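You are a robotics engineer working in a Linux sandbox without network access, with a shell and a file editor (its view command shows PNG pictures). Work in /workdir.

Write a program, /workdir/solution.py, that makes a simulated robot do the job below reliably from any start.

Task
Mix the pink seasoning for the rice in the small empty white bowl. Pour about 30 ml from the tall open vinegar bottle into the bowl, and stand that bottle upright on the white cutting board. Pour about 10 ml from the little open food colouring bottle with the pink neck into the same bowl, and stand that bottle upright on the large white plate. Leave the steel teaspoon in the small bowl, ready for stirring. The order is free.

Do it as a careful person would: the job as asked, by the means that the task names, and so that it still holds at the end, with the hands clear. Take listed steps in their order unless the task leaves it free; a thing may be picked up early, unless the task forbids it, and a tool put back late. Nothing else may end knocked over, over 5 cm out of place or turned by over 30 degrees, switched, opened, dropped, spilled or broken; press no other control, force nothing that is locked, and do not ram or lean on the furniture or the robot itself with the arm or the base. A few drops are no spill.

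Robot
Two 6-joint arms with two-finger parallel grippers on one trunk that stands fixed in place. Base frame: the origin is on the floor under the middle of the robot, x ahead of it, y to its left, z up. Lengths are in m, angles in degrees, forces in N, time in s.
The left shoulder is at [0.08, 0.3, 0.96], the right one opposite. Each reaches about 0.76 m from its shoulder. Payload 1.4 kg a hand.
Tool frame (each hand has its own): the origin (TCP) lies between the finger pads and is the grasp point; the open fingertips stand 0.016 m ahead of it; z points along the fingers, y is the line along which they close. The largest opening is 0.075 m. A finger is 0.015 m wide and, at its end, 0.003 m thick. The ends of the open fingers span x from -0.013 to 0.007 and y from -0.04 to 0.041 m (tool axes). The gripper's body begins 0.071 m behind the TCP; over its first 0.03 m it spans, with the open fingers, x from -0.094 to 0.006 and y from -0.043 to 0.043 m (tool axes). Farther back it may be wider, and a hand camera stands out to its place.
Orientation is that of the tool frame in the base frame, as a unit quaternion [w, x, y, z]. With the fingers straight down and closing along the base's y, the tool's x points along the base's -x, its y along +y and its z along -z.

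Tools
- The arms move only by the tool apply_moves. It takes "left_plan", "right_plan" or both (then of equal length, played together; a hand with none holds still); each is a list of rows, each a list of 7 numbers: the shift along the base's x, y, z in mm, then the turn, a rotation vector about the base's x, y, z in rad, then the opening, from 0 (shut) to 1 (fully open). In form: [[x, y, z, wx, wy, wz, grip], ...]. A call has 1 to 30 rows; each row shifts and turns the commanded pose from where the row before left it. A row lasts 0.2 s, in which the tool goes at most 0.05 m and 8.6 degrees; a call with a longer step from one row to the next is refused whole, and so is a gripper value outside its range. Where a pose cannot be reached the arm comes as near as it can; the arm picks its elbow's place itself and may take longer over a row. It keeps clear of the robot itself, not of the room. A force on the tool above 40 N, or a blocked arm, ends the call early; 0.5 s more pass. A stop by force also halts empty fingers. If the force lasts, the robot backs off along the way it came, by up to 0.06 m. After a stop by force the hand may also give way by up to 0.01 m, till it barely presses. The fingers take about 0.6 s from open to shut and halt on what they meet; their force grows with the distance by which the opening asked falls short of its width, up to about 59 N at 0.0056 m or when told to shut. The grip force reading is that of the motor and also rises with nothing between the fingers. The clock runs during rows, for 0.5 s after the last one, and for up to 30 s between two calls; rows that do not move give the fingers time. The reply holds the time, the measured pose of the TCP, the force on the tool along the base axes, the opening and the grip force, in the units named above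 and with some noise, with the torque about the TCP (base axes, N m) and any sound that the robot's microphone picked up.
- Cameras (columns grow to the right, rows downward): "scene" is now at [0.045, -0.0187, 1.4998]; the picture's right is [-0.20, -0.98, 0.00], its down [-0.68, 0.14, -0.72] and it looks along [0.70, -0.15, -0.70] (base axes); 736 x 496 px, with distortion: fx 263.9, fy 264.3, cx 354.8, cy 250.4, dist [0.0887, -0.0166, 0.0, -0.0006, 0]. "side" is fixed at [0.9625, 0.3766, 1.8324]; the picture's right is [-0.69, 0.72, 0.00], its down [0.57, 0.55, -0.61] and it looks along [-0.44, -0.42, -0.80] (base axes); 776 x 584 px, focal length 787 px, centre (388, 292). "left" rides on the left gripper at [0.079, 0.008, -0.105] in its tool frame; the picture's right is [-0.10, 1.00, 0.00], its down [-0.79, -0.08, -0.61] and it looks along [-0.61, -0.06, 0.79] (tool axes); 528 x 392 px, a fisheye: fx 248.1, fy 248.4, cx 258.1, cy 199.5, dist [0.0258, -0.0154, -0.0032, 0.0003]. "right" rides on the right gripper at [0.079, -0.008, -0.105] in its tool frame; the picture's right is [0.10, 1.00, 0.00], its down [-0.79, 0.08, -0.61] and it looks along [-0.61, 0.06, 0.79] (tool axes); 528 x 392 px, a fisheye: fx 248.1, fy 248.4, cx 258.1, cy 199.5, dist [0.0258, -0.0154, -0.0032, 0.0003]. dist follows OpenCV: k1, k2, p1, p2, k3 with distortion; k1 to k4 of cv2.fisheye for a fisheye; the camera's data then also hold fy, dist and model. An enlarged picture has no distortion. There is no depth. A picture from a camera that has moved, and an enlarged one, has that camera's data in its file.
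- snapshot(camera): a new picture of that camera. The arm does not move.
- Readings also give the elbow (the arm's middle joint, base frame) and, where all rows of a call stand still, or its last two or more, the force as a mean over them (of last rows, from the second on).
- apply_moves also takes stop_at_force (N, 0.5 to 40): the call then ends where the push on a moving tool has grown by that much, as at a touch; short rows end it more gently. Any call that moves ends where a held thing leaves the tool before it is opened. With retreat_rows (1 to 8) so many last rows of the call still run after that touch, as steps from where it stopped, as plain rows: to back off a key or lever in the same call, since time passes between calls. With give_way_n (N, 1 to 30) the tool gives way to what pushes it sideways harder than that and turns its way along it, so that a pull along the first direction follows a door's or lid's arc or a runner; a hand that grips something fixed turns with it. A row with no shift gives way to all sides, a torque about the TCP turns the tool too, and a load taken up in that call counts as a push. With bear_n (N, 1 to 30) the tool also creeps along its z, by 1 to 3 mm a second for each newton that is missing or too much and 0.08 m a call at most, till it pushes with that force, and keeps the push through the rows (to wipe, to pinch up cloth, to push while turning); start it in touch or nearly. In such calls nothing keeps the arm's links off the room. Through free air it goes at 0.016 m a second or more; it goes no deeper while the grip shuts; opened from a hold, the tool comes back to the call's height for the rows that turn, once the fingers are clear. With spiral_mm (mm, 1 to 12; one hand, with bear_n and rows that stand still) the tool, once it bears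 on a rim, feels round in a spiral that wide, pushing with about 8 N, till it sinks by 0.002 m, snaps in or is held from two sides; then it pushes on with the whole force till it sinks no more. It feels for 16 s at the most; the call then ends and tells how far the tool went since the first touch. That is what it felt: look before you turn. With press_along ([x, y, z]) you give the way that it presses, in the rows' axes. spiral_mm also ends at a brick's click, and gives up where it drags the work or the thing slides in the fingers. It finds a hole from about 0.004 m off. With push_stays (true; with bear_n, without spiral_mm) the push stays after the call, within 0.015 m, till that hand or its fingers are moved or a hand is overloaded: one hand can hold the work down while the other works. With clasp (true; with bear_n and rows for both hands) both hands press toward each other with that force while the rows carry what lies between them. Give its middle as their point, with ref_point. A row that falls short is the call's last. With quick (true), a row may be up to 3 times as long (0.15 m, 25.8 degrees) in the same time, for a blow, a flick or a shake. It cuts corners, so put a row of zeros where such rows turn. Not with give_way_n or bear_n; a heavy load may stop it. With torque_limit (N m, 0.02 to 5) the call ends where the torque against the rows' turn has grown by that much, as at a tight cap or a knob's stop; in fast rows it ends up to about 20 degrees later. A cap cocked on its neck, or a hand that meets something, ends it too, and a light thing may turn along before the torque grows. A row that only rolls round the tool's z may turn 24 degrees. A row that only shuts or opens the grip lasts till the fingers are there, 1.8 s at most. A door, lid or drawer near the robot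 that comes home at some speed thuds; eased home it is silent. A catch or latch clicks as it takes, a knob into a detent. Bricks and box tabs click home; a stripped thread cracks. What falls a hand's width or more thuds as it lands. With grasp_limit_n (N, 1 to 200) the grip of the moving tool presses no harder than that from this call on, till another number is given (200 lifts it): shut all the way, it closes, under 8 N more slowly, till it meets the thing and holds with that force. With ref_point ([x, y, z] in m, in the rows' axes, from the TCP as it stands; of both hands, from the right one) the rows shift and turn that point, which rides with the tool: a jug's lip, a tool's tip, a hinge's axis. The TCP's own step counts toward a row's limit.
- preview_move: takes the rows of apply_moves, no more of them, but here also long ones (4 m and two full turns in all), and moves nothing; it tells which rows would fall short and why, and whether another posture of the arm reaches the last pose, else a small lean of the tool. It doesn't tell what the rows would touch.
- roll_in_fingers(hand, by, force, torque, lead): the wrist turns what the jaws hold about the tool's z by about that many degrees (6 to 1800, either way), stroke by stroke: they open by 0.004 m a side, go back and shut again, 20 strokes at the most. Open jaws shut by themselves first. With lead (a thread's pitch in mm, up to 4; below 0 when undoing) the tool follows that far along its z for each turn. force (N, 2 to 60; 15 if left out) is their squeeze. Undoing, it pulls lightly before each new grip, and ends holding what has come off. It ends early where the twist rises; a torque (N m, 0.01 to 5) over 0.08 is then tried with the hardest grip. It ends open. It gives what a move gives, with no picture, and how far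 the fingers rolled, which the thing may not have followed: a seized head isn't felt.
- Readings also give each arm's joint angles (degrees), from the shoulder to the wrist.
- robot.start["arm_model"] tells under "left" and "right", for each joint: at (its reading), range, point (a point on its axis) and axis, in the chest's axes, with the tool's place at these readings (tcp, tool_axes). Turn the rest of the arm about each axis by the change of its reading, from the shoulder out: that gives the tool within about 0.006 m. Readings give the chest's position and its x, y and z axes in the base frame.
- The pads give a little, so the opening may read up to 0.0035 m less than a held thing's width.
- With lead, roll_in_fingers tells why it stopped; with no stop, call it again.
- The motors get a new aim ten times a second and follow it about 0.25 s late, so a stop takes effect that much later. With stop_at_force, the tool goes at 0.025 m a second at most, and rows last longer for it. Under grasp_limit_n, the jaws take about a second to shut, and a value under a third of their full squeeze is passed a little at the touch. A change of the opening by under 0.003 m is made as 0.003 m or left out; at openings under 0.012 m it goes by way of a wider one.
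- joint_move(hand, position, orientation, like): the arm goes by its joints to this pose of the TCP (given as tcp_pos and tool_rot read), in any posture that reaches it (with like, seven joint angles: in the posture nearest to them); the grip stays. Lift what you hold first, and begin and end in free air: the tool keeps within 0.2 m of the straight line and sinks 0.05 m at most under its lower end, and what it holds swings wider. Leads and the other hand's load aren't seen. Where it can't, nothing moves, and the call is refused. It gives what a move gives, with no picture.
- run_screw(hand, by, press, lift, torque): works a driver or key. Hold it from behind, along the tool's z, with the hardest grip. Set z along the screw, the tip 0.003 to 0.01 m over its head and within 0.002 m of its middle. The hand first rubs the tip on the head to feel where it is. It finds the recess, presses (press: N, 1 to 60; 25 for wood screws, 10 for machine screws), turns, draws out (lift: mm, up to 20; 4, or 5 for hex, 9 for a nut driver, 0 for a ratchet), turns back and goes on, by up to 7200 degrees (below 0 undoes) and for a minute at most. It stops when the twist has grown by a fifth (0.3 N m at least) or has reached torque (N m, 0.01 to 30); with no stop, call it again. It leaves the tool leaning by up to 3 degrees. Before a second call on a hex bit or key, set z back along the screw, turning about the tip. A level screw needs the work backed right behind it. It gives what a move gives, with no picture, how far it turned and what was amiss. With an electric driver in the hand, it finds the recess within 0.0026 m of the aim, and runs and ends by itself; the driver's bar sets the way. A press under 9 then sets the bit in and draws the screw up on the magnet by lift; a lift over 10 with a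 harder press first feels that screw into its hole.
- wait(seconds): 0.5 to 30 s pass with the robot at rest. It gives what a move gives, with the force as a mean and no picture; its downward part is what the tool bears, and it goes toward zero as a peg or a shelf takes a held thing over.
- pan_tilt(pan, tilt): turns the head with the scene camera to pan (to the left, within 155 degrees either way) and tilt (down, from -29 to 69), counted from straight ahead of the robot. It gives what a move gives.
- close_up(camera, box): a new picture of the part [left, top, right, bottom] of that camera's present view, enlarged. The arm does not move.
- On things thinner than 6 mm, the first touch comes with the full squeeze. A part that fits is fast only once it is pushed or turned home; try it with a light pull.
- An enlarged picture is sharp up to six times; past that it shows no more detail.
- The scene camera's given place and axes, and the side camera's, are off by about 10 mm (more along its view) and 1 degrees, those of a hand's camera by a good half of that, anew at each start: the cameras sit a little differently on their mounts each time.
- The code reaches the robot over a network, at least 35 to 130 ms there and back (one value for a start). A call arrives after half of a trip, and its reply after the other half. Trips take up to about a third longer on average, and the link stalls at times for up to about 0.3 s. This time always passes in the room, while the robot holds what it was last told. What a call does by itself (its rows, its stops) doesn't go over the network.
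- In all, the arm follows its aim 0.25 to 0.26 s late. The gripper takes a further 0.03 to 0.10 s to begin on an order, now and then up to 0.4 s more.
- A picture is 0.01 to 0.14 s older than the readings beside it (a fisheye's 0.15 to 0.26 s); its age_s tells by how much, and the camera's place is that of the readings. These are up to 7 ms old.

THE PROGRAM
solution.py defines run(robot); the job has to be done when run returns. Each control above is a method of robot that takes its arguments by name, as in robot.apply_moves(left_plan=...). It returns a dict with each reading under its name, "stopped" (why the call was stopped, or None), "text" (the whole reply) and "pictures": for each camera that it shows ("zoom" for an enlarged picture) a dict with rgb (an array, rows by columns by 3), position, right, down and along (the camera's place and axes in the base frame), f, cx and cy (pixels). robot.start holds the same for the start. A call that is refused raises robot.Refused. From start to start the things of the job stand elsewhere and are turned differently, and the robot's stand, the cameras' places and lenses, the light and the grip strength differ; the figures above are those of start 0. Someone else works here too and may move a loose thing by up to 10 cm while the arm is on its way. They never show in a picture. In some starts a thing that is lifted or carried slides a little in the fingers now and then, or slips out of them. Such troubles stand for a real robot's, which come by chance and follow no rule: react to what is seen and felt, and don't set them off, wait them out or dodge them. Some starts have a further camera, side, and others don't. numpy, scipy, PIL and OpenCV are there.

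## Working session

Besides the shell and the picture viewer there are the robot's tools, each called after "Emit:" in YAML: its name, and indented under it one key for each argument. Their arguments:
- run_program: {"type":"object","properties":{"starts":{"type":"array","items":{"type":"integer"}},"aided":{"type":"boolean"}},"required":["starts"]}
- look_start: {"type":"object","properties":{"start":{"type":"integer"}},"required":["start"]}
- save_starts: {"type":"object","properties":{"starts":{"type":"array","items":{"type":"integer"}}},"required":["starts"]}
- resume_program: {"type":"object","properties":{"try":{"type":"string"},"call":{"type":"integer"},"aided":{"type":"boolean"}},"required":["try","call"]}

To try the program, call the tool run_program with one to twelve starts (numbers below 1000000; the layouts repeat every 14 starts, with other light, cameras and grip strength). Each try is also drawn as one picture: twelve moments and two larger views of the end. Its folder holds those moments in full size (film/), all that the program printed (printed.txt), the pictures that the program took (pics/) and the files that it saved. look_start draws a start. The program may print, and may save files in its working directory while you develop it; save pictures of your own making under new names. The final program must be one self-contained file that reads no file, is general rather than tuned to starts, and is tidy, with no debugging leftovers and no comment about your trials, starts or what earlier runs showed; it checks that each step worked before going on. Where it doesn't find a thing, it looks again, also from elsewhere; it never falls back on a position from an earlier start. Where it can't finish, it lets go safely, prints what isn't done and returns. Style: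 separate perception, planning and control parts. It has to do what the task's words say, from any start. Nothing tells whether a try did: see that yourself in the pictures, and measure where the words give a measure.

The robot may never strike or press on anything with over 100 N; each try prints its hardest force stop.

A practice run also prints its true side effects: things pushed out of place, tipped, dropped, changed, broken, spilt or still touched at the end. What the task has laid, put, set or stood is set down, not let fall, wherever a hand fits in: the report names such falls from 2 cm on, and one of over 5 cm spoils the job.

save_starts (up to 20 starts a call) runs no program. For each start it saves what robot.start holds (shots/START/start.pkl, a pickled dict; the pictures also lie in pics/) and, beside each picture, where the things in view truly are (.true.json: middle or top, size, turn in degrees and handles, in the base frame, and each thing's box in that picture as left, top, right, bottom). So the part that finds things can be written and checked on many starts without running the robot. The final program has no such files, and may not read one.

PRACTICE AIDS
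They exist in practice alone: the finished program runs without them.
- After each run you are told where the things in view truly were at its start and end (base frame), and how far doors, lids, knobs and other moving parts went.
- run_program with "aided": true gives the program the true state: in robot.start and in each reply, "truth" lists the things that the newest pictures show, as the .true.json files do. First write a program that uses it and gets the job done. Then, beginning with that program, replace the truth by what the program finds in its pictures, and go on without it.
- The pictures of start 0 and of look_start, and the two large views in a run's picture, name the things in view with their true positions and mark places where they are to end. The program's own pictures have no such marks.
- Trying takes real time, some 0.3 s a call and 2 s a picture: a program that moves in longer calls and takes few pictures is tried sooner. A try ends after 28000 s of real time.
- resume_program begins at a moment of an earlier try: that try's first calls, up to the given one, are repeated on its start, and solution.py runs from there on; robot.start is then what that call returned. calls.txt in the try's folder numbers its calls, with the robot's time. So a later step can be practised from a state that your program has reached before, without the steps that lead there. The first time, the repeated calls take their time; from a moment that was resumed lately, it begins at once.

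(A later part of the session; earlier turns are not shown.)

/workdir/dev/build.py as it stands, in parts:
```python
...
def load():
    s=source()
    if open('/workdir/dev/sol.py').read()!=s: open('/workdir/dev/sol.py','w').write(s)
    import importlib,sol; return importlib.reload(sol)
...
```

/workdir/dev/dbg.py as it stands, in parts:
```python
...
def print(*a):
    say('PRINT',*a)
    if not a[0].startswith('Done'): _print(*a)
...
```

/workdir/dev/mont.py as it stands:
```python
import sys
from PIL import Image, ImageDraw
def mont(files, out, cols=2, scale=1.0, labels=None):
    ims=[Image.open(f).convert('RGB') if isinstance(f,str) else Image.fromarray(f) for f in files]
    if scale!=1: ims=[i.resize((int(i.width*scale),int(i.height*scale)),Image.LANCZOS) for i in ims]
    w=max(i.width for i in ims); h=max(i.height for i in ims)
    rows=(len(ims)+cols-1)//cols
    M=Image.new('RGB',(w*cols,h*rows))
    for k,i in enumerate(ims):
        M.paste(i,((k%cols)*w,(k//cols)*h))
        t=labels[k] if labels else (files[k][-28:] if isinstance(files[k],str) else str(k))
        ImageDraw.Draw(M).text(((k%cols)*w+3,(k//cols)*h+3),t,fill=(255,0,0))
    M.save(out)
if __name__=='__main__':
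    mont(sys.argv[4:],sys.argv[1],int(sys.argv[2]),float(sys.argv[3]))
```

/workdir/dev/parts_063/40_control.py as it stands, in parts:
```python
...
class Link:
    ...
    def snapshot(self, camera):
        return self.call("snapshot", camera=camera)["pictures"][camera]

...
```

Emit:
run_program:
  starts: [100,101,105,106,11]
  aided: true

```text
start 100: the program ran to its end; ended at 443 s after 280 calls; force stops 0; side effects: none; picture: runs/065_start100/film.png
truly, at the start (base frame, m): rice vinegar bottle middle [0.568, -0.224, 0.999], turned -75.0 degrees; small rice bowl middle [0.529, -0.008, 0.93], turned -125.0 degrees; board top [0.765, 0.03, 0.911], turned -88.0 degrees; food colouring bottle middle [0.482, 0.126, 0.943], turned 71.0 degrees; serving plate top [0.52, 0.27, 0.906], turned -90.0 degrees; teaspoon middle [0.372, 0.066, 0.907], turned -75.0 degrees; serving plate middle [0.52, 0.27, 0.91], turned -90.0 degrees; vinegar cap middle [0.5, -0.35, 0.908], turned -90.0 degrees; right unit drawer middle [0.577, -0.25, 0.78], slid to 0.0 (shut 0.0, open 0.475); colouring cap middle [0.6, 0.38, 0.908], turned -90.0 degrees; right middle cupboard door middle [0.379, 0.226, 0.51], turned to 0.0 degrees (shut 0.0, open 108.0)
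truly, at the end (base frame, m): rice vinegar bottle middle [0.692, 0.164, 1.01], turned -29.0 degrees; small rice bowl middle [0.529, -0.008, 0.93], turned -125.0 degrees; board top [0.765, 0.03, 0.911], turned -89.0 degrees; food colouring bottle middle [0.519, 0.266, 0.949], turned 108.0 degrees; serving plate top [0.52, 0.27, 0.906], turned -90.0 degrees; teaspoon middle [0.556, 0.022, 0.952], turned -136.0 degrees
truly, parts that move: right unit drawer slides from 0 (shut) to 475 (open) mm: 0 at the start, 0 to 0 on the way, 0 at the end; right middle cupboard door turns from 0 (shut) to 108 (open) degrees: 0 at the start, 0 to 0 on the way, 0 at the end; lunch box catch turns from 0 (shut) to 100 (open) degrees: 0 at the start, 0 to 0 on the way, 0 at the end; lunch box lid turns from 0 (shut) to 105 (open) degrees: -0 at the start, -0 to -0 on the way, -0 at the end
col . . . 85.9:3.2 87.7:6.6 89.7:8.5 90.6:11.3 = 10.3
vin 80.5:1.1 82.0:1.2 83.3:1.3 84.6:1.2 85.7:0.9 87.2:12.1 87.3:17.9 87.6:21.6 88.5:32.3 = 32.4

start 101: the program ran to its end; ended at 517 s after 320 calls; force stops 0; side effects: none; picture: runs/065_start101/film.png
truly, at the start (base frame, m): rice vinegar bottle middle [0.547, -0.33, 0.999], turned -12.0 degrees; small rice bowl middle [0.524, -0.128, 0.93], turned 158.0 degrees; board top [0.765, -0.02, 0.911], turned -88.0 degrees; food colouring bottle middle [0.546, 0.04, 0.943], turned -7.0 degrees; serving plate top [0.445, 0.232, 0.906], turned 112.0 degrees; teaspoon middle [0.418, -0.164, 0.907], turned -89.0 degrees; serving plate middle [0.445, 0.232, 0.91], turned 112.0 degrees; vinegar cap middle [0.5, -0.4, 0.908], turned -90.0 degrees; right unit drawer middle [0.577, -0.3, 0.78], slid to 0.0 (shut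 0.0, open 0.475); colouring cap middle [0.6, 0.33, 0.908], turned -90.0 degrees; right middle cupboard door middle [0.379, 0.176, 0.51], turned to 0.0 degrees (shut 0.0, open 108.0)
truly, at the end (base frame, m): rice vinegar bottle middle [0.68, 0.116, 1.01], turned 46.0 degrees; small rice bowl middle [0.524, -0.128, 0.93], turned 158.0 degrees; board top [0.765, -0.02, 0.911], turned -89.0 degrees; food colouring bottle middle [0.445, 0.226, 0.949], turned 42.0 degrees; serving plate top [0.445, 0.232, 0.906], turned 112.0 degrees; teaspoon middle [0.566, -0.123, 0.952], turned -172.0 degrees; vinegar cap middle [0.5, -0.4, 0.908], turned -90.0 degrees
truly, parts that move: right unit drawer slides from 0 (shut) to 475 (open) mm: 0 at the start, 0 to 0 on the way, 0 at the end; right middle cupboard door turns from 0 (shut) to 108 (open) degrees: 0 at the start, 0 to 0 on the way, 0 at the end; lunch box catch turns from 0 (shut) to 100 (open) degrees: 0 at the start, 0 to 0 on the way, 0 at the end
col . . . . 86.9:2.4 89.2:3.0 90.1:7.6 91.5:10.3 = 10.2
vin 80.7:-1.6 82.3:-1.5 83.7:-2.3 84.2:-1.6 86.2:3.2 86.5:11.7 87.1:18.9 87.2:23.3 87.4:23.6 87.1:32.1 = 31.5

start 105: the program ran to its end; ended at 1128 s after 746 calls; force stops 0; side effects: none; picture: runs/065_start105/film.png
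truly, at the start (base frame, m): rice vinegar bottle middle [0.687, -0.268, 0.999], turned 53.0 degrees; small rice bowl middle [0.563, -0.138, 0.93], turned 70.0 degrees; board top [0.815, -0.02, 0.911], turned -88.0 degrees; food colouring bottle middle [0.648, 0.002, 0.943], turned -78.0 degrees; serving plate top [0.488, 0.258, 0.906], turned 174.0 degrees; teaspoon middle [0.414, -0.032, 0.907], turned -98.0 degrees; serving plate middle [0.488, 0.258, 0.91], turned 174.0 degrees; vinegar cap middle [0.55, -0.4, 0.908], turned -90.0 degrees; right unit drawer middle [0.627, -0.3, 0.78], slid to 0.0 (shut 0.0, open 0.475); colouring cap middle [0.65, 0.33, 0.908], turned -90.0 degrees; right middle cupboard door middle [0.429, 0.176, 0.51], turned to 0.0 degrees (shut 0.0, open 108.0)
truly, at the end (base frame, m): rice vinegar bottle middle [0.437, 0.1, 0.999], turned 63.0 degrees; small rice bowl middle [0.563, -0.138, 0.93], turned 70.0 degrees; board top [0.815, -0.02, 0.911], turned -88.0 degrees; food colouring bottle middle [0.495, 0.27, 0.949], turned -44.0 degrees; serving plate top [0.488, 0.258, 0.906], turned 174.0 degrees; teaspoon middle [0.604, -0.12, 0.953], turned -143.0 degrees; vinegar cap middle [0.55, -0.4, 0.908], turned -90.0 degrees
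truly, parts that move: right unit drawer slides from 0 (shut) to 475 (open) mm: 0 at the start, 0 to 0 on the way, 0 at the end; right middle cupboard door turns from 0 (shut) to 108 (open) degrees: 0 at the start, 0 to 0 on the way, 0 at the end; lunch box catch turns from 0 (shut) to 100 (open) degrees: 0 at the start, 0 to 0 on the way, 0 at the end; lunch box lid turns from 0 (shut) to 105 (open) degrees: -0 at the start, -0 to -0 on the way, -0 at the end
Trying again: the left arm has stopped in row 7 (left hand): the held thing left the tool; the commanded pose is now the measured one
Trying again: the right arm has stopped in row 8 (right hand): the held thing left the tool; the commanded pose is now the measured one
Trying again: the right arm has stopped in row 8 (right hand): the held thing left the tool; the commanded pose is now the measured one
Giving up on the step serve
Trying again: the spoon is not quite where it was expected
NOT done: vinegar bottle on the board
col . . . . 87.9:3.1 89.3:6.9 91.3:7.6 91.0:9.2 91.6:10.3 = 10.9
vin 80.8:-1.6 81.9:-2.4 83.5:-2.0 85.3:9.8 85.3:16.1 85.6:21.5 86.5:31.0 = 32.0

start 106: the program ran to its end; ended at 921 s after 548 calls; force stops 0; side effects: none; picture: runs/065_start106/film.png
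truly, at the start (base frame, m): rice vinegar bottle middle [0.44, -0.178, 0.999], turned -157.0 degrees; small rice bowl middle [0.524, -0.049, 0.93], turned 66.0 degrees; board top [0.765, 0.03, 0.911], turned -88.0 degrees; food colouring bottle middle [0.584, 0.116, 0.943], turned 26.0 degrees; serving plate top [0.468, 0.379, 0.906], turned -95.0 degrees; teaspoon middle [0.41, -0.05, 0.907], turned -90.0 degrees; vinegar cap middle [0.5, -0.35, 0.908], turned -90.0 degrees; serving plate middle [0.468, 0.379, 0.91], turned -95.0 degrees; right unit drawer middle [0.577, -0.25, 0.78], slid to 0.0 (shut 0.0, open 0.475); colouring cap middle [0.6, 0.38, 0.908], turned -90.0 degrees; right middle cupboard door middle [0.379, 0.226, 0.51], turned to 0.0 degrees (shut 0.0, open 108.0)
truly, at the end (base frame, m): rice vinegar bottle middle [0.69, 0.147, 1.01], turned -134.0 degrees; small rice bowl middle [0.524, -0.049, 0.93], turned 66.0 degrees; board top [0.765, 0.03, 0.911], turned -89.0 degrees; food colouring bottle middle [0.473, 0.378, 0.949], turned 55.0 degrees; serving plate top [0.468, 0.379, 0.906], turned -95.0 degrees; teaspoon middle [0.575, 0.027, 0.944], turned -113.0 degrees; serving plate middle [0.468, 0.379, 0.91], turned -95.0 degrees; vinegar cap middle [0.5, -0.35, 0.908], turned -90.0 degrees
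truly, parts that move: right unit drawer slides from 0 (shut) to 475 (open) mm: 0 at the start, 0 to 0 on the way, 0 at the end; right middle cupboard door turns from 0 (shut) to 108 (open) degrees: 0 at the start, 0 to 0 on the way, 0 at the end; lunch box catch turns from 0 (shut) to 100 (open) degrees: 0 at the start, 0 to 0 on the way, 0 at the end
Trying again: not found: spoon
Trying again: not found: spoon
Trying again: not found: spoon
Trying again: not found: spoon
Trying again: not found: spoon
Trying again: not found: spoon
Trying again: not found: spoon
Trying again: not found: spoon
Trying again: not found: spoon
Trying again: not found: spoon
Trying again: not found: spoon
Giving up on the step add_spoon
NOT done: spoon in the bowl
col . . 84.4:1.9 86.7:1.4 88.1:7.6 89.7:10.2 = 9.8
vin . . . . 86.1:-1.6 87.7:11.8 87.7:17.6 87.8:21.6 88.2:29.0 = 28.9

start 11: the program ran to its end; ended at 442 s after 267 calls; force stops 0; side effects: none; picture: runs/065_start11/film.png
truly, at the start (base frame, m): rice vinegar bottle middle [0.574, -0.292, 0.999], turned 67.0 degrees; small rice bowl middle [0.528, 0.059, 0.93], turned 39.0 degrees; board top [0.765, 0.08, 0.911], turned -88.0 degrees; food colouring bottle middle [0.383, 0.19, 0.943], turned -17.0 degrees; serving plate top [0.52, 0.32, 0.906], turned -90.0 degrees; teaspoon middle [0.39, 0.041, 0.907], turned 111.0 degrees; vinegar cap middle [0.5, -0.3, 0.908], turned -90.0 degrees; serving plate middle [0.52, 0.32, 0.91], turned -90.0 degrees; right unit drawer middle [0.577, -0.2, 0.78], slid to 0.0 (shut 0.0, open 0.475); colouring cap middle [0.6, 0.43, 0.908], turned -90.0 degrees; right middle cupboard door middle [0.379, 0.276, 0.51], turned to 0.0 degrees (shut 0.0, open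 108.0)
truly, at the end (base frame, m): rice vinegar bottle middle [0.679, 0.215, 1.01], turned 152.0 degrees; small rice bowl middle [0.528, 0.059, 0.93], turned 39.0 degrees; board top [0.765, 0.08, 0.911], turned -89.0 degrees; food colouring bottle middle [0.519, 0.322, 0.949], turned -4.0 degrees; serving plate top [0.52, 0.32, 0.906], turned -90.0 degrees; teaspoon middle [0.553, 0.037, 0.949], turned 126.0 degrees
truly, parts that move: right unit drawer slides from 0 (shut) to 475 (open) mm: 0 at the start, 0 to 0 on the way, 0 at the end; right middle cupboard door turns from 0 (shut) to 108 (open) degrees: 0 at the start, 0 to 0 on the way, 0 at the end; lunch box catch turns from 0 (shut) to 100 (open) degrees: 0 at the start, 0 to 0 on the way, 0 at the end; lunch box lid turns from 0 (shut) to 105 (open) degrees: -0 at the start, -0 to -0 on the way, -0 at the end
col 81.5:1.7 82.9:4.6 84.3:6.8 86.1:9.3 86.6:9.0 86.9:11.3 = 11.9
vin . . . . . . 88.7:3.0 89.8:15.7 89.8:21.0 90.5:31.8 = 31.3
```

```bash
cd /workdir/runs; grep -n "STOPPED\|plan_errand\|check_hold\|pick w\|put w\|RESUME" 065_start105/dbg.txt | cut -c1-170; grep -n -B6 "STOPPED" 065_start105/dbg.txt | cut -c1-150; echo; grep -n -m1 -B14 -A12 "not found: spoon" 065_start106/dbg.txt | cut -c1-170; grep pool_covered 065_start106/dbg.txt | cut -c1-60 | tr '\n' ';'; cd ../dev; cat > n4.py <<'E'
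import pickle,cv2,numpy as np
from mont import mont
ims=[];lab=[]
L=pickle.load(open(f'../runs/065_start106/log.pkl','rb'))
ks=[k for k,e in enumerate(L) if 'spoon_in_bowl' in e['stack']]
for j in ks[:4]:
    ims.append(cv2.resize(cv2.imdecode(L[j]['pic']['rgb'],1),(400,400))); lab.append(f"p{j} {L[j]['args']['camera']}")
mont(ims,'../view/a.png',4,.8,lab)
E
python3 n4.py
```

```text
8:24 [26 p10] plan_errand left 6.03 True [-0.004  0.     0.051]
17:58 STOPPED stopped in row 7 (left hand): the held thing left the tool; the commanded pose is now the measured one
18:59 RESUME aim-pose [2. 1. 3.] [-0.3  0.1  0. ] aimq [-26.  49.  53.  17.  -4.   2.] [25.8, 57.0, 0.0, 37.3, 30.4, 87.1, -2.7] w 0.0168 0.0 [0.654 0.006 0.981]
20:59 [46 p15] check_hold True secure False [0.002 0.    0.078] 31.4
23:65 [51 p16] check_hold True secure False [0.002 0.    0.078] 28.5
30:74 [58 p20] plan_errand right 7.18 True [-0.004  0.     0.051]
40:108 [77 p25] pick w [0.0589, 0.0304]
86:177 [115 p44] check_hold True secure True [-0.002  0.     0.05 ] 30.6
104:217 [139 p52] put w [0.0589, 0.0589]
112:228 [146 p57] plan_errand left 0.76 False [-0.003  0.     0.044]
122:255 [165 p62] pick w [0.03, 0.0589]
125:263 [170 p64] check_hold True secure True [ 0.001 -0.     0.047] 43.4
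128:266 [174 p66] check_hold True secure True [ 0.001 -0.     0.049] 44.8
133:280 [186 p69] put w [0.0589, 0.0589]
134:280 [186 p69] put w [0.0589, 0.0589]
135:280 [186 p69] put w [0.0589, 0.0589]
150:299 [199 p79] plan_errand right 5.33 True [0.001 0.    0.089]
160:325 [218 p84] pick w [0.0589, 0.0558]
167:336 [224 p87] check_hold True secure True [ 0.004 -0.     0.091] 24.3
212:403 [264 p106] check_hold True secure True [ 0.003 -0.     0.091] 22.7
214:410 [268 p107] check_hold True secure True [ 0.003 -0.     0.096] 27.7
218:428 [280 p109] put w [0.0589, 0.0745]
219:428 [280 p109] put w [0.0589, 0.0745]
220:428 [280 p109] put w [0.0589, 0.0745]
226:432 [285 p113] plan_errand right 4.63 False [0.001 0.    0.105]
236:460 [303 p118] pick w [0.0589, 0.0569]
240:477 [313 p120] put w [0.0589, 0.0749]
246:482 [318 p124] plan_errand right 4.66 False [0.001 0.    0.105]
256:513 [337 p129] pick w [0.0589, 0.0569]
260:528 [347 p131] put w [0.0589, 0.0749]
267:544 [362 p141] plan_errand right 4.38 False [0.001 0.    0.105]
277:571 [382 p146] pick w [0.0589, 0.0569]
281:586 [393 p148] put w [0.0589, 0.0749]
288:603 [408 p158] plan_errand right 4.41 False [0.001 0.    0.105]
298:630 [428 p163] pick w [0.0589, 0.0573]
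302:641 [436 p165] check_hold True secure True [0.003 0.    0.106] 7.1
303:645 [438 p165] put w [0.0589, 0.0749]
309:650 [443 p169] plan_errand right 4.44 False [0.001 0.    0.105]
319:683 [463 p174] pick w [0.0589, 0.0569]
323:698 [474 p176] put w [0.0589, 0.0749]
329:703 [479 p180] plan_errand right 4.57 False [0.001 0.    0.105]
339:736 [498 p185] pick w [0.0589, 0.0569]
343:746 [506 p187] check_hold True secure True [ 0.001 -0.     0.108] 6.9
344:750 [508 p187] put w [0.0589, 0.0749]
350:755 [513 p191] plan_errand right 4.47 False [0.001 0.    0.105]
360:788 [533 p196] pick w [0.0589, 0.0562]
364:803 [544 p198] put w [0.0589, 0.0749]
370:808 [549 p202] plan_errand right 4.47 False [0.001 0.    0.105]
379:843 STOPPED stopped in row 8 (right hand): the held thing left the tool; the commanded pose is now the measured one
380:844 RESUME aim-pose [-39.  -3.   1.] [ 0.4 -7.2  1.1] aimq [ 52.  14. 110. -26. -14.   2.] [50.6, 11.8, 0.0, 109.7, -33.5, 102.5, 4.5] w 0.0242 0.0 [0.436 0.106 1.09 
382:844 [570 p207] check_hold True secure False [0.008 0.    0.188] 1.3
385:849 [575 p208] check_hold True secure False [0.008 0.    0.189] -0.0
392:858 [582 p212] plan_errand right 4.49 False [0.001 0.    0.105]
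401:892 STOPPED stopped in row 8 (right hand): the held thing left the tool; the commanded pose is now the measured one
402:893 RESUME aim-pose [-35.  -2.   4.] [-0.1 -6.2  0.9] aimq [ 52.  14. 110. -26. -14.   2.] [50.4, 12.7, 0.0, 108.7, -32.4, 102.0, 3.6] w 0.0242 0.0 [0.439 0.109 1.085
404:893 [602 p217] check_hold True secure False [0.007 0.    0.184] 2.1
407:898 [607 p218] check_hold True secure False [0.007 0.    0.184] 0.8
415:919 [624 p228] plan_errand right 4.48 False [0.001 0.    0.105]
425:946 [643 p233] pick w [0.0589, 0.0558]
429:962 [654 p235] put w [0.0589, 0.0749]
435:967 [659 p239] plan_errand right 4.38 False [0.001 0.    0.105]
445:999 [678 p244] check_hold True secure True [0.003 0.    0.113] 9.3
446:999 [678 p244] pick w [0.0589, 0.0558]
448:1005 [682 p245] check_hold True secure True [0.003 0.    0.113] 11.4
452:1019 [692 p247] put w [0.0589, 0.0745]
453:1019 [692 p247] put w [0.0589, 0.0745]
11-42 [34 p12] find_bottle col False 0.96 [-1.  1. -0.] [ 0.   0.5 -0. ] ([0.648, 0.002, 0.943], 0)
12-42 [34 p12] agree left [ 5. -8.  0.] rise 8 skew [0. 0. 0.] [ 0.1 -4.7 -0.2]
13-45 [36 p13] find_bottle col False 1.00 [ 1.  0. -2.] [ 0.1  0.5 -0. ] ([0.648, 0.002, 0.943], 0)
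14-45 [36 p13] agree left [ 6. -8.  0.] rise 9 skew [0. 0. 0.] [ 0.1 -5.1 -0.3]
15-49 [39 p14] find_bottle col False 0.96 [-2. -1.  0.] [ 0.1  0.5 -0. ] ([0.648, 0.002, 0.943], 0)
16-49 [39 p14] agree left [ 4. -8.  0.] rise 9 skew [0. 0. 0.] [ 0.2 -5.6 -0.4]
17:58 STOPPED stopped in row 7 (left hand): the held thing left the tool; the commanded pose is now the measured one
--
373-827 [558 p204] find_bottle vin False 0.96 [ 2. -3. -0.] [-0.6 -0.8  0. ] ([0.434, 0.1, 0.999], 0)
374-827 [558 p204] agree right [ -0. -10.   0.] rise -16 skew [0. 0. 0.] [ 1.   2.9 -3. ]
375-830 [560 p205] find_bottle vin False 0.83 [-1.  3. -0.] [0.4 0.5 0. ] ([0.434, 0.1, 0.999], 0)
376-830 [560 p205] agree right [-3. -8.  0.] rise -16 skew [0. 0. 0.] [ 1.   2.4 -3.4]
377-834 [563 p206] find_bottle vin False 0.83 [-0.  4.  0.] [ 0.5 -0.2  0. ] ([0.434, 0.1, 0.999], 0)
378-834 [563 p206] agree right [-6. -5.  0.] rise -16 skew [0. 0. 0.] [ 1.1  2.7 -3.9]
379:843 STOPPED stopped in row 8 (right hand): the held thing left the tool; the commanded pose is now the measured one
--
395-877 [591 p214] find_bottle vin False 0.96 [ 1. -1.  0.] [0.4 0.3 0. ] ([0.435, 0.1, 0.999], 0)
396-877 [591 p214] agree right [ -1. -11.   0.] rise -16 skew [0. 0. 0.] [ 1.   2.7 -3.1]
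397-880 [593 p215] find_bottle vin False 0.96 [-0.  3. -0.] [ 0.1  0.2 -0. ] ([0.435, 0.1, 0.999], 0)
398-880 [593 p215] agree right [-3. -8.  0.] rise -16 skew [0. 0. 0.] [ 1.   2.5 -3.1]
399-883 [595 p216] find_bottle vin False 0.88 [-0.  3. -0.] [-0.1 -0.3 -0. ] ([0.435, 0.1, 0.999], 0)
400-883 [595 p216] agree right [-5. -6.  0.] rise -16 skew [0. 0. 0.] [ 1.   2.8 -3. ]
401:892 STOPPED stopped in row 8 (right hand): the held thing left the tool; the commanded pose is now the measured one

184-369 [234 p98] find_spoon 0.37 [0.572 0.003 0.9  ] -90 ([0.575, 0.027, 0.944], 36)
185-369 [234 p98] update unseen ['spoon'] boa[0.743 0.024] pla[0.451 0.373] bow[ 0.505 -0.057] vin[0.673 0.141] col[0.458 0.372] pin[0.585 0.373] yel[ 0.479 -0.355] spo[ 
186-379 [238 p101] find_spoon 0.36 [0.572 0.003 0.9  ] -90 ([0.575, 0.027, 0.944], 36)
187-379 [238 p101] update unseen ['spoon'] spo[ 0.5   -0.061]
188-384 [242 p104] find_spoon 0.37 [0.572 0.003 0.9  ] -90 ([0.575, 0.027, 0.944], 36)
189-384 [242 p104] update unseen ['spoon'] spo[ 0.5   -0.061]
190-388 [246 p107] find_spoon 0.35 [0.572 0.    0.9  ] -90 ([0.575, 0.027, 0.944], 36)
191-388 [246 p107] update unseen ['spoon'] spo[ 0.5   -0.061]
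192-392 [250 p110] find_spoon 0.36 [0.572 0.002 0.9  ] -90 ([0.575, 0.027, 0.944], 36)
193-392 [250 p110] update unseen ['spoon'] spo[ 0.5   -0.061]
194-400 [252 p111] find_spoon 0.40 [0.618 0.356 0.9  ] 30 ([0.575, 0.027, 0.944], 36)
195-400 [252 p111] update unseen ['spoon'] spo[ 0.5   -0.061]
196-409 [255 p112] find_spoon 0.43 [ 0.62  -0.249  0.9  ] 36 ([0.575, 0.027, 0.944], 36)
197-409 [255 p112] update unseen ['spoon'] spo[ 0.5   -0.061]
198:414 PRINT Trying again: not found: spoon
199-414 [260 p115] find_spoon 0.44 [ 0.338 -0.337  0.9  ] -84 ([0.575, 0.027, 0.944], 36)
200-414 [260 p115] update unseen ['spoon'] boa[0.773 0.02 ] pla[0.469 0.368] bow[ 0.529 -0.06 ] vin[0.694 0.139] col[0.475 0.369] pin[0.601 0.369] yel[ 0.505 -0.361] spo[
201-414 [261 p116] refit_outline bowl 0.92 [-10.   1.  11.] [-0.3 -0.4  0. ]
202-414 [261 p116] pool_covered 0.00
203-414 [263 p118] find_spoon 0.43 [ 0.338 -0.34   0.9  ] -84 ([0.575, 0.027, 0.944], 36)
204-414 [263 p118] update unseen ['spoon'] boa[0.773 0.02 ] pla[0.469 0.368] bow[ 0.529 -0.06 ] vin[0.694 0.139] col[0.475 0.369] pin[0.601 0.369] yel[ 0.505 -0.361] spo[
205-426 [267 p121] find_spoon 0.42 [ 0.339 -0.189  0.9  ] -84 ([0.575, 0.027, 0.944], 36)
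206-426 [267 p121] update unseen ['spoon'] spo[ 0.5   -0.061]
207-430 [271 p124] find_spoon 0.43 [ 0.335 -0.334  0.9  ] -84 ([0.575, 0.027, 0.944], 36)
208-430 [271 p124] update unseen ['spoon'] spo[ 0.5   -0.061]
209-435 [275 p127] find_spoon 0.40 [0.332 0.534 0.9  ] 90 ([0.575, 0.027, 0.944], 36)
210-435 [275 p127] update unseen ['spoon'] spo[ 0.5   -0.061]
369 [232 p96] pool_covered 0.00;414 [261 p116] pool_covered 0.00;461 [290 p136] pool_covered 0.00;510 [319 p156] pool_covered 0.00;562 [348 p176] pool_covered 0.00;610 [377 p196] pool_covered 0.00;661 [406 p216] pool_covered 0.00;712 [435 p236] pool_covered 0.00;764 [464 p256] pool_covered 0.00;813 [493 p276] pool_covered 0.00;868 [522 p296] pool_covered 0.00;
```

View /workdir/view/a.png

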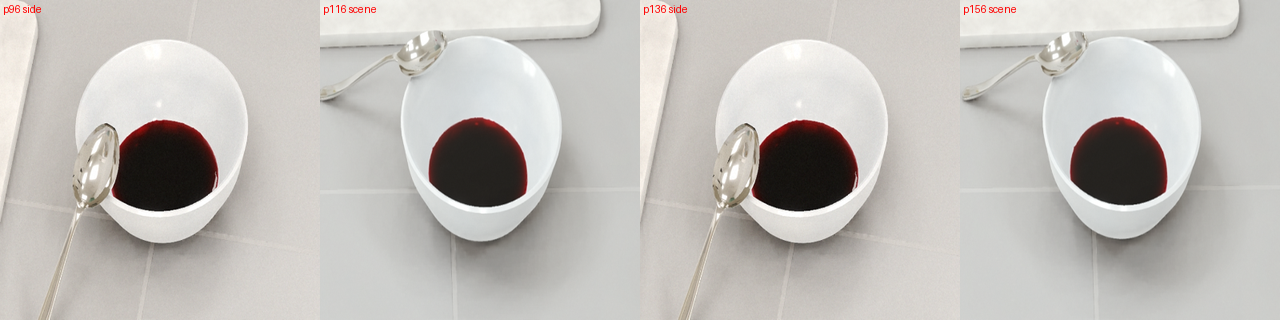

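```bash
cd /workdir/runs; sed -n 158,186p 065_start106/dbg.txt | cut -c1-200; sed -n 205,232p 065_start106/calls.txt | tr '\n' ';'; ls 065_start106/film
```

```text
308 [197 p84] update unseen [] boa[0.743 0.024] pla[0.451 0.373] bow[ 0.505 -0.057] vin[0.673 0.141] col[0.458 0.371] pin[0.585 0.373] yel[ 0.479 -0.355] spo[ 0.39  -0.127]
308 [198 p85] refit_outline bowl 0.98 [-5. 10. 13.] [-0.1  0.9 -0. ]
308 [199 p86] refit_outline bowl 0.98 [ 0. -0. -0.] [ 0. -0. -0.]
308 [199 p86] pool_volume 38.7204106128492
308 [201 p88] find_spoon 0.76 [ 0.39  -0.057  0.9  ] 90 ([0.41, -0.05, 0.907], 0)
308 [201 p88] update unseen [] boa[0.743 0.024] pla[0.452 0.373] bow[ 0.505 -0.057] vin[0.673 0.141] col[0.458 0.372] pin[0.585 0.373] yel[ 0.479 -0.355] spo[ 0.39  -0.127]
308 [203 p90] find_spoon 0.75 [ 0.39  -0.055  0.9  ] 90 ([0.41, -0.05, 0.907], 0)
308 [203 p90] update unseen [] boa[0.743 0.024] pla[0.451 0.373] bow[ 0.505 -0.057] vin[0.673 0.141] col[0.458 0.371] pin[0.585 0.373] yel[ 0.479 -0.353] spo[ 0.39  -0.125]
308 [203 p90] take_spoon left 3.29 (array([0.113, 0.001, 0.014]), 0.036)
308 [203 p90] take_spoon right 2.50 (array([0.092, 0.002, 0.016]), 0.036)
308 [203 p90] spoon_lookouts [array([-0.04 , -0.   ,  0.085]), array([-0.04, -0.  ,  0.11]), array([-0.03, -0.  ,  0.06])]
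330 [207 p91] find_spoon 0.38 [ 0.414 -0.042  0.9  ] -84 ([0.41, -0.05, 0.907], 0)
330 [207 p91] find_spoon 0.74 [ 0.41  -0.036  0.9  ] 90 ([0.41, -0.05, 0.907], 0)
330 [207 p91] agree right [20. 19.  0.] rise 0 skew [0. 0. 0.] [0. 0. 0.]
336 [211 p91] lower_to_touch True [-0.  1.  7.]
339 [214 p92] find_spoon 0.46 [ 0.408 -0.048  0.9  ] -92 ([0.41, -0.05, 0.907], 0)
339 [214 p92] find_spoon 0.73 [ 0.411 -0.04   0.9  ] 92 ([0.41, -0.05, 0.907], 0)
339 [214 p92] agree right [21. 15.  0.] rise -3 skew [0. 0. 0.] [0. 0. 0.]
345 [218 p92] lower_to_touch True [-1. -0.  4.]
350 [221 p92] take_spoon w [0.075, 0.0059]
357 [224 p93] refit_outline bowl 0.88 [-5. 11. 13.] [ 0.  1. -0.]
364 [228 p93] lay_spoon w [0.075, 0.0238]
369 [231 p95] find_spoon 0.37 [0.572 0.003 0.9  ] -90 ([0.575, 0.027, 0.944], 36)
369 [231 p95] update unseen ['spoon'] boa[0.743 0.024] pla[0.451 0.373] bow[ 0.505 -0.057] vin[0.673 0.141] col[0.458 0.372] pin[0.585 0.373] yel[ 0.479 -0.355] spo[ 0.5   -0.061]
369 [232 p96] refit_outline bowl 0.94 [-5. 10. 13.] [-0.1  0.8 -0. ]
369 [232 p96] pool_covered 0.00
369 [234 p98] find_spoon 0.37 [0.572 0.003 0.9  ] -90 ([0.575, 0.027, 0.944], 36)
369 [234 p98] update unseen ['spoon'] boa[0.743 0.024] pla[0.451 0.373] bow[ 0.505 -0.057] vin[0.673 0.141] col[0.458 0.372] pin[0.585 0.373] yel[ 0.479 -0.355] spo[ 0.5   -0.061]
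379 [238 p101] find_spoon 0.36 [0.572 0.003 0.9  ] -90 ([0.575, 0.027, 0.944], 36)
205 329.0 s apply_moves;206 329.8 s apply_moves;207 329.8 s close_up;208 331.9 s apply_moves;209 332.9 s apply_moves;210 334.8 s apply_moves;211 335.8 s apply_moves;212 337.9 s apply_moves;213 338.9 s apply_moves;214 338.9 s close_up;215 341.0 s apply_moves;216 342.0 s apply_moves;217 344.0 s apply_moves;218 344.9 s apply_moves;219 346.3 s apply_moves;220 347.3 s wait;221 350.1 s apply_moves;222 355.9 s apply_moves;223 356.8 s apply_moves;224 356.9 s close_up;225 358.3 s apply_moves;226 359.8 s apply_moves;227 361.0 s apply_moves;228 363.5 s apply_moves;229 368.7 s apply_moves;230 368.8 s close_up;231 368.9 s close_up;232 373.2 s close_up;00_0s.png
01_49s.png
02_130s.png
03_224s.png
04_356s.png
05_467s.png
06_601s.png
07_634s.png
08_712s.png
09_741s.png
10_839s.png
11_921s.png
```

```bash
cd /workdir/dev; grep -h "take_spoon w" ../runs/0[3-6]*/dbg.txt | python3 -c "
import sys,re
w=sorted(min(map(float,re.findall(r'[\d.]+',l.split('w [')[1]))) for l in sys.stdin); print([round(x*1000,1) for x in w])"; cat > n4.py <<'E'
import pickle,cv2,numpy as np
from mont import mont
ims=[];lab=[]
L=pickle.load(open(f'../runs/065_start106/log.pkl','rb'))
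for j in (91,92,93):
    im=cv2.imdecode(L[j]['pic']['rgb'],1); ims.append(cv2.resize(im,(640,int(640*im.shape[0]/im.shape[1])))); lab.append(f"p{j} {L[j]['args']['camera']}")
    s=L[j]['state']; print(j,s['right_width'],s['right_tcp_pos'],s['right_tool_rot'],L[j]['T']['teaspoon'])
im=cv2.imread('../runs/065_start106/film/04_356s.png')[...,::-1]; print(im.shape); h,w=im.shape[:2]
ims.append(cv2.resize(im[h//5:h*3//4,w//3:w*3//4],(640,560))); lab.append('film')
mont(ims,'../view/a.png',2,1,lab)
E
python3 n4.py
```

```text
[0.0, 1.2, 1.3, 1.5, 1.5, 1.5, 1.7, 1.7, 1.7, 1.7, 1.7, 1.8, 5.1, 5.5, 5.6, 5.6, 5.9, 5.9, 5.9, 5.9, 6.0, 6.0, 6.1, 6.1, 6.1, 6.2, 6.2, 6.3, 6.4, 6.5, 6.6, 6.7, 6.7, 7.0, 7.7, 7.8, 7.8, 8.0, 8.0]
91 0.0357 [0.4129, -0.0662, 1.003] [0.115, -0.701, 0.703, 0.035] {'name': 'teaspoon', 'centre': [0.41, -0.05, 0.907], 'size': [0.14, 0.029, 0.014], 'yaw': -90.0, 'tilt': 0, 'foot_top_z': [0.9, 0.914], 'handles': [[0.41, -0.031, 0.907]]}
92 0.0357 [0.4074, -0.0531, 1.0028] [-0.11, 0.708, -0.697, -0.038] {'name': 'teaspoon', 'centre': [0.41, -0.05, 0.907], 'size': [0.14, 0.029, 0.014], 'yaw': -90.0, 'tilt': 0, 'foot_top_z': [0.9, 0.914], 'handles': [[0.41, -0.031, 0.907]]}
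93 0.0059 [0.5444, -0.0246, 1.0579] [0.565, -0.239, 0.779, 0.132] {'name': 'teaspoon', 'centre': [0.548, 0.001, 1.108], 'size': [0.14, 0.029, 0.014], 'yaw': -61.0, 'tilt': 104, 'foot_top_z': [1.037, 1.179], 'handles': [[0.545, 0.006, 1.127]]}
(400, 640, 3)
```

View /workdir/view/a.png

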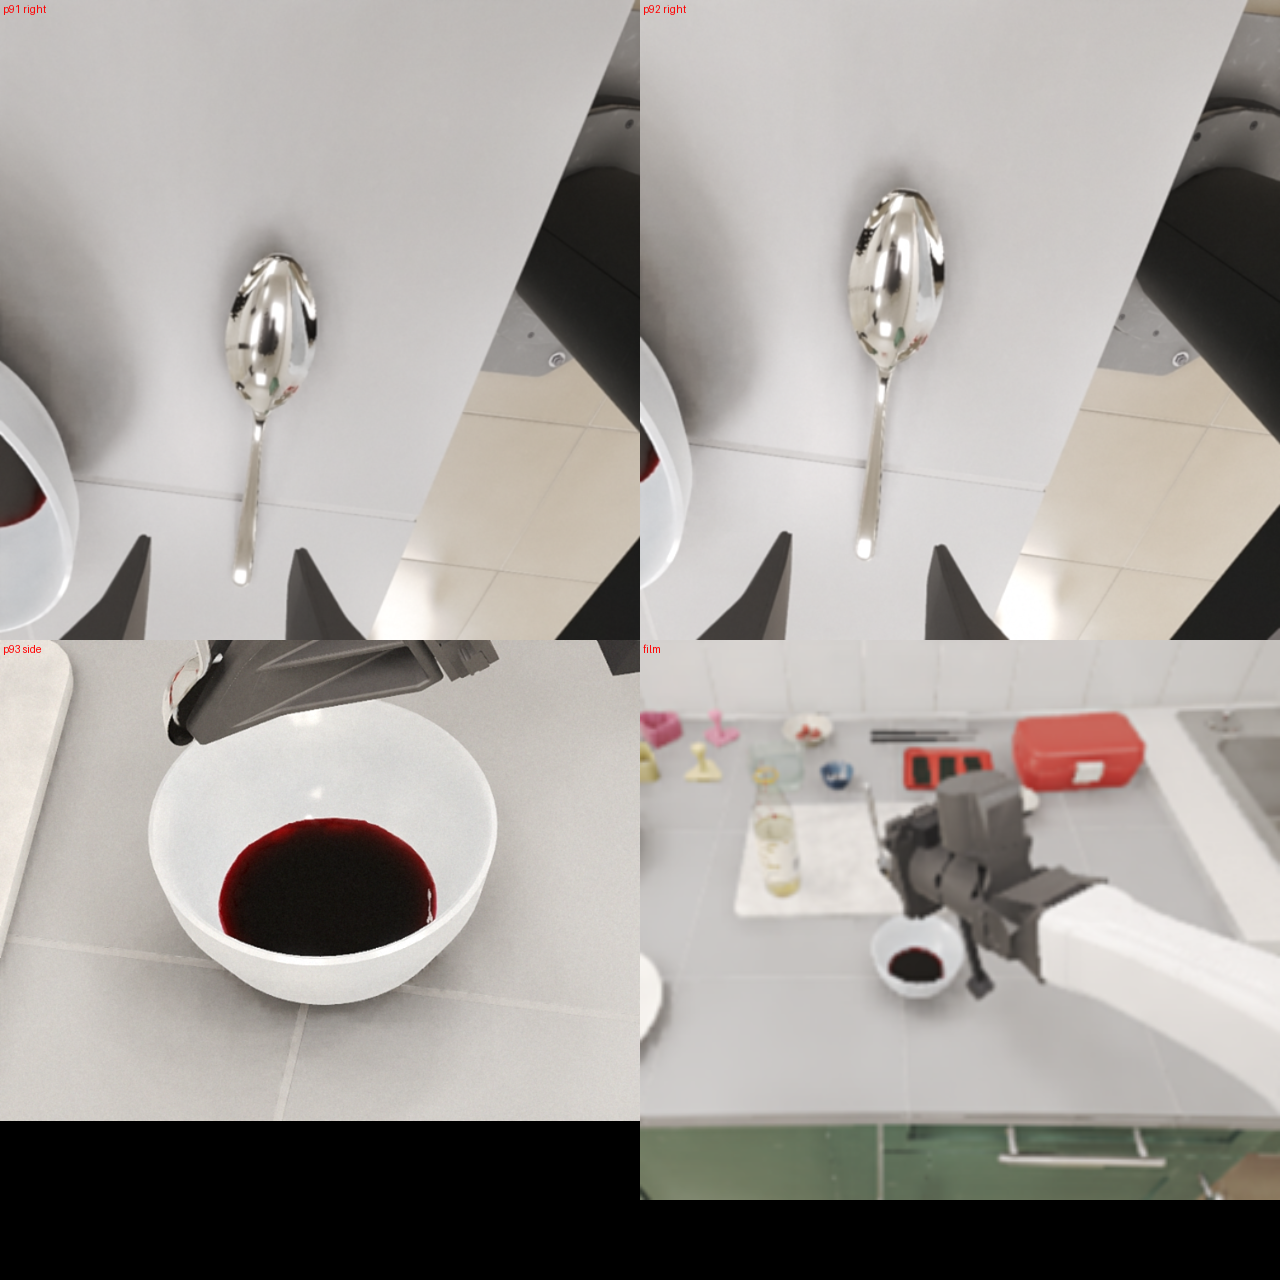

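```bash
cd /workdir/dev; cp ../solution.py sol_065.py; cat > ../solution.py <<'E'
def run(robot):
    print({k:v for k,v in robot.start.items() if k in('time','right_width','right_tcp_pos','right_tool_rot')})
    for c in ('right','side'):
        r=robot.snapshot(camera=c)
        print([t for t in r.get('truth',[]) if t['name']=='teaspoon'])
E
```

```text
(no output)
```

Emit:
resume_program:
  try: "065_start106"
  call: 218
  aided: true

```text
start 106: the program ran to its end; ended at 345 s after 2 calls; force stops 0; side effects: teaspoon is still touched; picture: runs/066_start106/film.png
truly, at the start (base frame, m): rice vinegar bottle middle [0.44, -0.178, 0.999], turned -157.0 degrees; small rice bowl middle [0.524, -0.049, 0.93], turned 66.0 degrees; board top [0.765, 0.03, 0.911], turned -88.0 degrees; food colouring bottle middle [0.584, 0.116, 0.943], turned 26.0 degrees; serving plate top [0.468, 0.379, 0.906], turned -95.0 degrees; teaspoon middle [0.41, -0.05, 0.907], turned -90.0 degrees; vinegar cap middle [0.5, -0.35, 0.908], turned -90.0 degrees; serving plate middle [0.468, 0.379, 0.91], turned -95.0 degrees; right unit drawer middle [0.577, -0.25, 0.78], slid to 0.0 (shut 0.0, open 0.475); colouring cap middle [0.6, 0.38, 0.908], turned -90.0 degrees; right middle cupboard door middle [0.379, 0.226, 0.51], turned to 0.0 degrees (shut 0.0, open 108.0)
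truly, at the end (base frame, m): rice vinegar bottle middle [0.69, 0.147, 1.01], turned -134.0 degrees; small rice bowl middle [0.524, -0.049, 0.93], turned 66.0 degrees; board top [0.765, 0.03, 0.911], turned -89.0 degrees; food colouring bottle middle [0.473, 0.378, 0.949], turned 55.0 degrees; serving plate top [0.468, 0.379, 0.906], turned -95.0 degrees; teaspoon middle [0.379, 0.028, 0.94], turned -69.0 degrees; right unit drawer middle [0.577, -0.25, 0.78], slid to 0.0 (shut 0.0, open 0.475); vinegar cap middle [0.5, -0.35, 0.908], turned -90.0 degrees; white board middle [0.765, 0.03, 0.905], turned -89.0 degrees; serving plate middle [0.468, 0.379, 0.91], turned -95.0 degrees; colouring cap middle [0.6, 0.38, 0.908], turned -90.0 degrees
truly, parts that move: right unit drawer slides from 0 (shut) to 475 (open) mm: 0 at the start, 0 to 0 on the way, 0 at the end; right middle cupboard door turns from 0 (shut) to 108 (open) degrees: 0 at the start, 0 to 0 on the way, 0 at the end
{'time': 344.9, 'right_tcp_pos': [0.4075, -0.019, 0.9222], 'right_tool_rot': [-0.114, 0.718, -0.686, -0.037], 'right_width': 0.0357}
[{'name': 'teaspoon', 'centre': [0.379, 0.028, 0.94], 'size': [0.14, 0.029, 0.014], 'yaw': -69.0, 'tilt': 62, 'foot_top_z': [0.889, 0.992], 'handles': [[0.373, 0.044, 0.951]]}]
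[{'name': 'teaspoon', 'centre': [0.379, 0.028, 0.94], 'size': [0.14, 0.029, 0.014], 'yaw': -69.0, 'tilt': 62, 'foot_top_z': [0.889, 0.992], 'handles': [[0.373, 0.044, 0.951]]}]
```

Emit:
resume_program:
  try: "065_start106"
  call: 221
  aided: true

```text
start 106: the program ran to its end; ended at 350 s after 2 calls; force stops 0; side effects: teaspoon is still touched; picture: runs/067_start106/film.png
truly, at the start (base frame, m): rice vinegar bottle middle [0.44, -0.178, 0.999], turned -157.0 degrees; small rice bowl middle [0.524, -0.049, 0.93], turned 66.0 degrees; board top [0.765, 0.03, 0.911], turned -88.0 degrees; food colouring bottle middle [0.584, 0.116, 0.943], turned 26.0 degrees; serving plate top [0.468, 0.379, 0.906], turned -95.0 degrees; teaspoon middle [0.41, -0.05, 0.907], turned -90.0 degrees; vinegar cap middle [0.5, -0.35, 0.908], turned -90.0 degrees; serving plate middle [0.468, 0.379, 0.91], turned -95.0 degrees; right unit drawer middle [0.577, -0.25, 0.78], slid to 0.0 (shut 0.0, open 0.475); colouring cap middle [0.6, 0.38, 0.908], turned -90.0 degrees; right middle cupboard door middle [0.379, 0.226, 0.51], turned to 0.0 degrees (shut 0.0, open 108.0)
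truly, at the end (base frame, m): rice vinegar bottle middle [0.69, 0.147, 1.01], turned -134.0 degrees; small rice bowl middle [0.524, -0.049, 0.93], turned 66.0 degrees; board top [0.765, 0.03, 0.911], turned -89.0 degrees; food colouring bottle middle [0.473, 0.378, 0.949], turned 55.0 degrees; serving plate top [0.468, 0.379, 0.906], turned -95.0 degrees; teaspoon middle [0.39, 0.034, 0.99], turned -71.0 degrees; right unit drawer middle [0.577, -0.25, 0.78], slid to 0.0 (shut 0.0, open 0.475); vinegar cap middle [0.5, -0.35, 0.908], turned -90.0 degrees; white board middle [0.765, 0.03, 0.905], turned -89.0 degrees; serving plate middle [0.468, 0.379, 0.91], turned -95.0 degrees
truly, parts that move: right unit drawer slides from 0 (shut) to 475 (open) mm: 0 at the start, 0 to 0 on the way, 0 at the end; right middle cupboard door turns from 0 (shut) to 108 (open) degrees: 0 at the start, 0 to 0 on the way, 0 at the end
{'time': 350.1, 'right_tcp_pos': [0.4078, -0.0204, 0.9775], 'right_tool_rot': [-0.115, 0.718, -0.685, -0.035], 'right_width': 0.0059}
[{'name': 'teaspoon', 'centre': [0.39, 0.034, 0.99], 'size': [0.14, 0.029, 0.014], 'yaw': -71.0, 'tilt': 74, 'foot_top_z': [0.944, 1.036], 'handles': [[0.384, 0.05, 0.999]]}]
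[{'name': 'teaspoon', 'centre': [0.39, 0.034, 0.99], 'size': [0.14, 0.029, 0.014], 'yaw': -71.0, 'tilt': 74, 'foot_top_z': [0.944, 1.036], 'handles': [[0.384, 0.05, 0.999]]}]
```

Emit:
resume_program:
  try: "065_start106"
  call: 216
  aided: true

```text
start 106: the program ran to its end; ended at 342 s after 2 calls; force stops 0; side effects: none; picture: runs/068_start106/film.png
truly, at the start (base frame, m): rice vinegar bottle middle [0.44, -0.178, 0.999], turned -157.0 degrees; small rice bowl middle [0.524, -0.049, 0.93], turned 66.0 degrees; board top [0.765, 0.03, 0.911], turned -88.0 degrees; food colouring bottle middle [0.584, 0.116, 0.943], turned 26.0 degrees; serving plate top [0.468, 0.379, 0.906], turned -95.0 degrees; teaspoon middle [0.41, -0.05, 0.907], turned -90.0 degrees; vinegar cap middle [0.5, -0.35, 0.908], turned -90.0 degrees; serving plate middle [0.468, 0.379, 0.91], turned -95.0 degrees; right unit drawer middle [0.577, -0.25, 0.78], slid to 0.0 (shut 0.0, open 0.475); colouring cap middle [0.6, 0.38, 0.908], turned -90.0 degrees; right middle cupboard door middle [0.379, 0.226, 0.51], turned to 0.0 degrees (shut 0.0, open 108.0)
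truly, at the end (base frame, m): rice vinegar bottle middle [0.69, 0.147, 1.01], turned -134.0 degrees; small rice bowl middle [0.524, -0.049, 0.93], turned 66.0 degrees; board top [0.765, 0.03, 0.911], turned -89.0 degrees; food colouring bottle middle [0.473, 0.378, 0.949], turned 55.0 degrees; serving plate top [0.468, 0.379, 0.906], turned -95.0 degrees; teaspoon middle [0.397, 0.043, 0.907], turned -90.0 degrees; right unit drawer middle [0.577, -0.25, 0.78], slid to 0.0 (shut 0.0, open 0.475); vinegar cap middle [0.5, -0.35, 0.908], turned -90.0 degrees; white board middle [0.765, 0.03, 0.905], turned -89.0 degrees; serving plate middle [0.468, 0.379, 0.91], turned -95.0 degrees; colouring cap middle [0.6, 0.38, 0.908], turned -90.0 degrees
truly, parts that move: right unit drawer slides from 0 (shut) to 475 (open) mm: 0 at the start, 0 to 0 on the way, 0 at the end; right middle cupboard door turns from 0 (shut) to 108 (open) degrees: 0 at the start, 0 to 0 on the way, 0 at the end
{'time': 342.0, 'right_tcp_pos': [0.4083, -0.0186, 0.9495], 'right_tool_rot': [-0.111, 0.718, -0.686, -0.039], 'right_width': 0.0357}
[{'name': 'teaspoon', 'centre': [0.397, 0.043, 0.907], 'size': [0.14, 0.029, 0.014], 'yaw': -90.0, 'tilt': 0, 'foot_top_z': [0.9, 0.914], 'handles': [[0.397, 0.062, 0.907]]}]
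[{'name': 'teaspoon', 'centre': [0.397, 0.043, 0.907], 'size': [0.14, 0.029, 0.014], 'yaw': -90.0, 'tilt': 0, 'foot_top_z': [0.9, 0.914], 'handles': [[0.397, 0.062, 0.907]]}]
```

```bash
cd /workdir/dev; python3 - <<'E'
import glob,cv2
from mont import mont
fs=[f for r in ('068','066','067') for f in sorted(glob.glob(f'../runs/{r}_start106/pics/*_right.png'))[-1:]]
mont([cv2.imread(f)[...,::-1] for f in fs],'../view/a.png',3,.9,[f[8:11] for f in fs])
E
```

```text
(no output)
```

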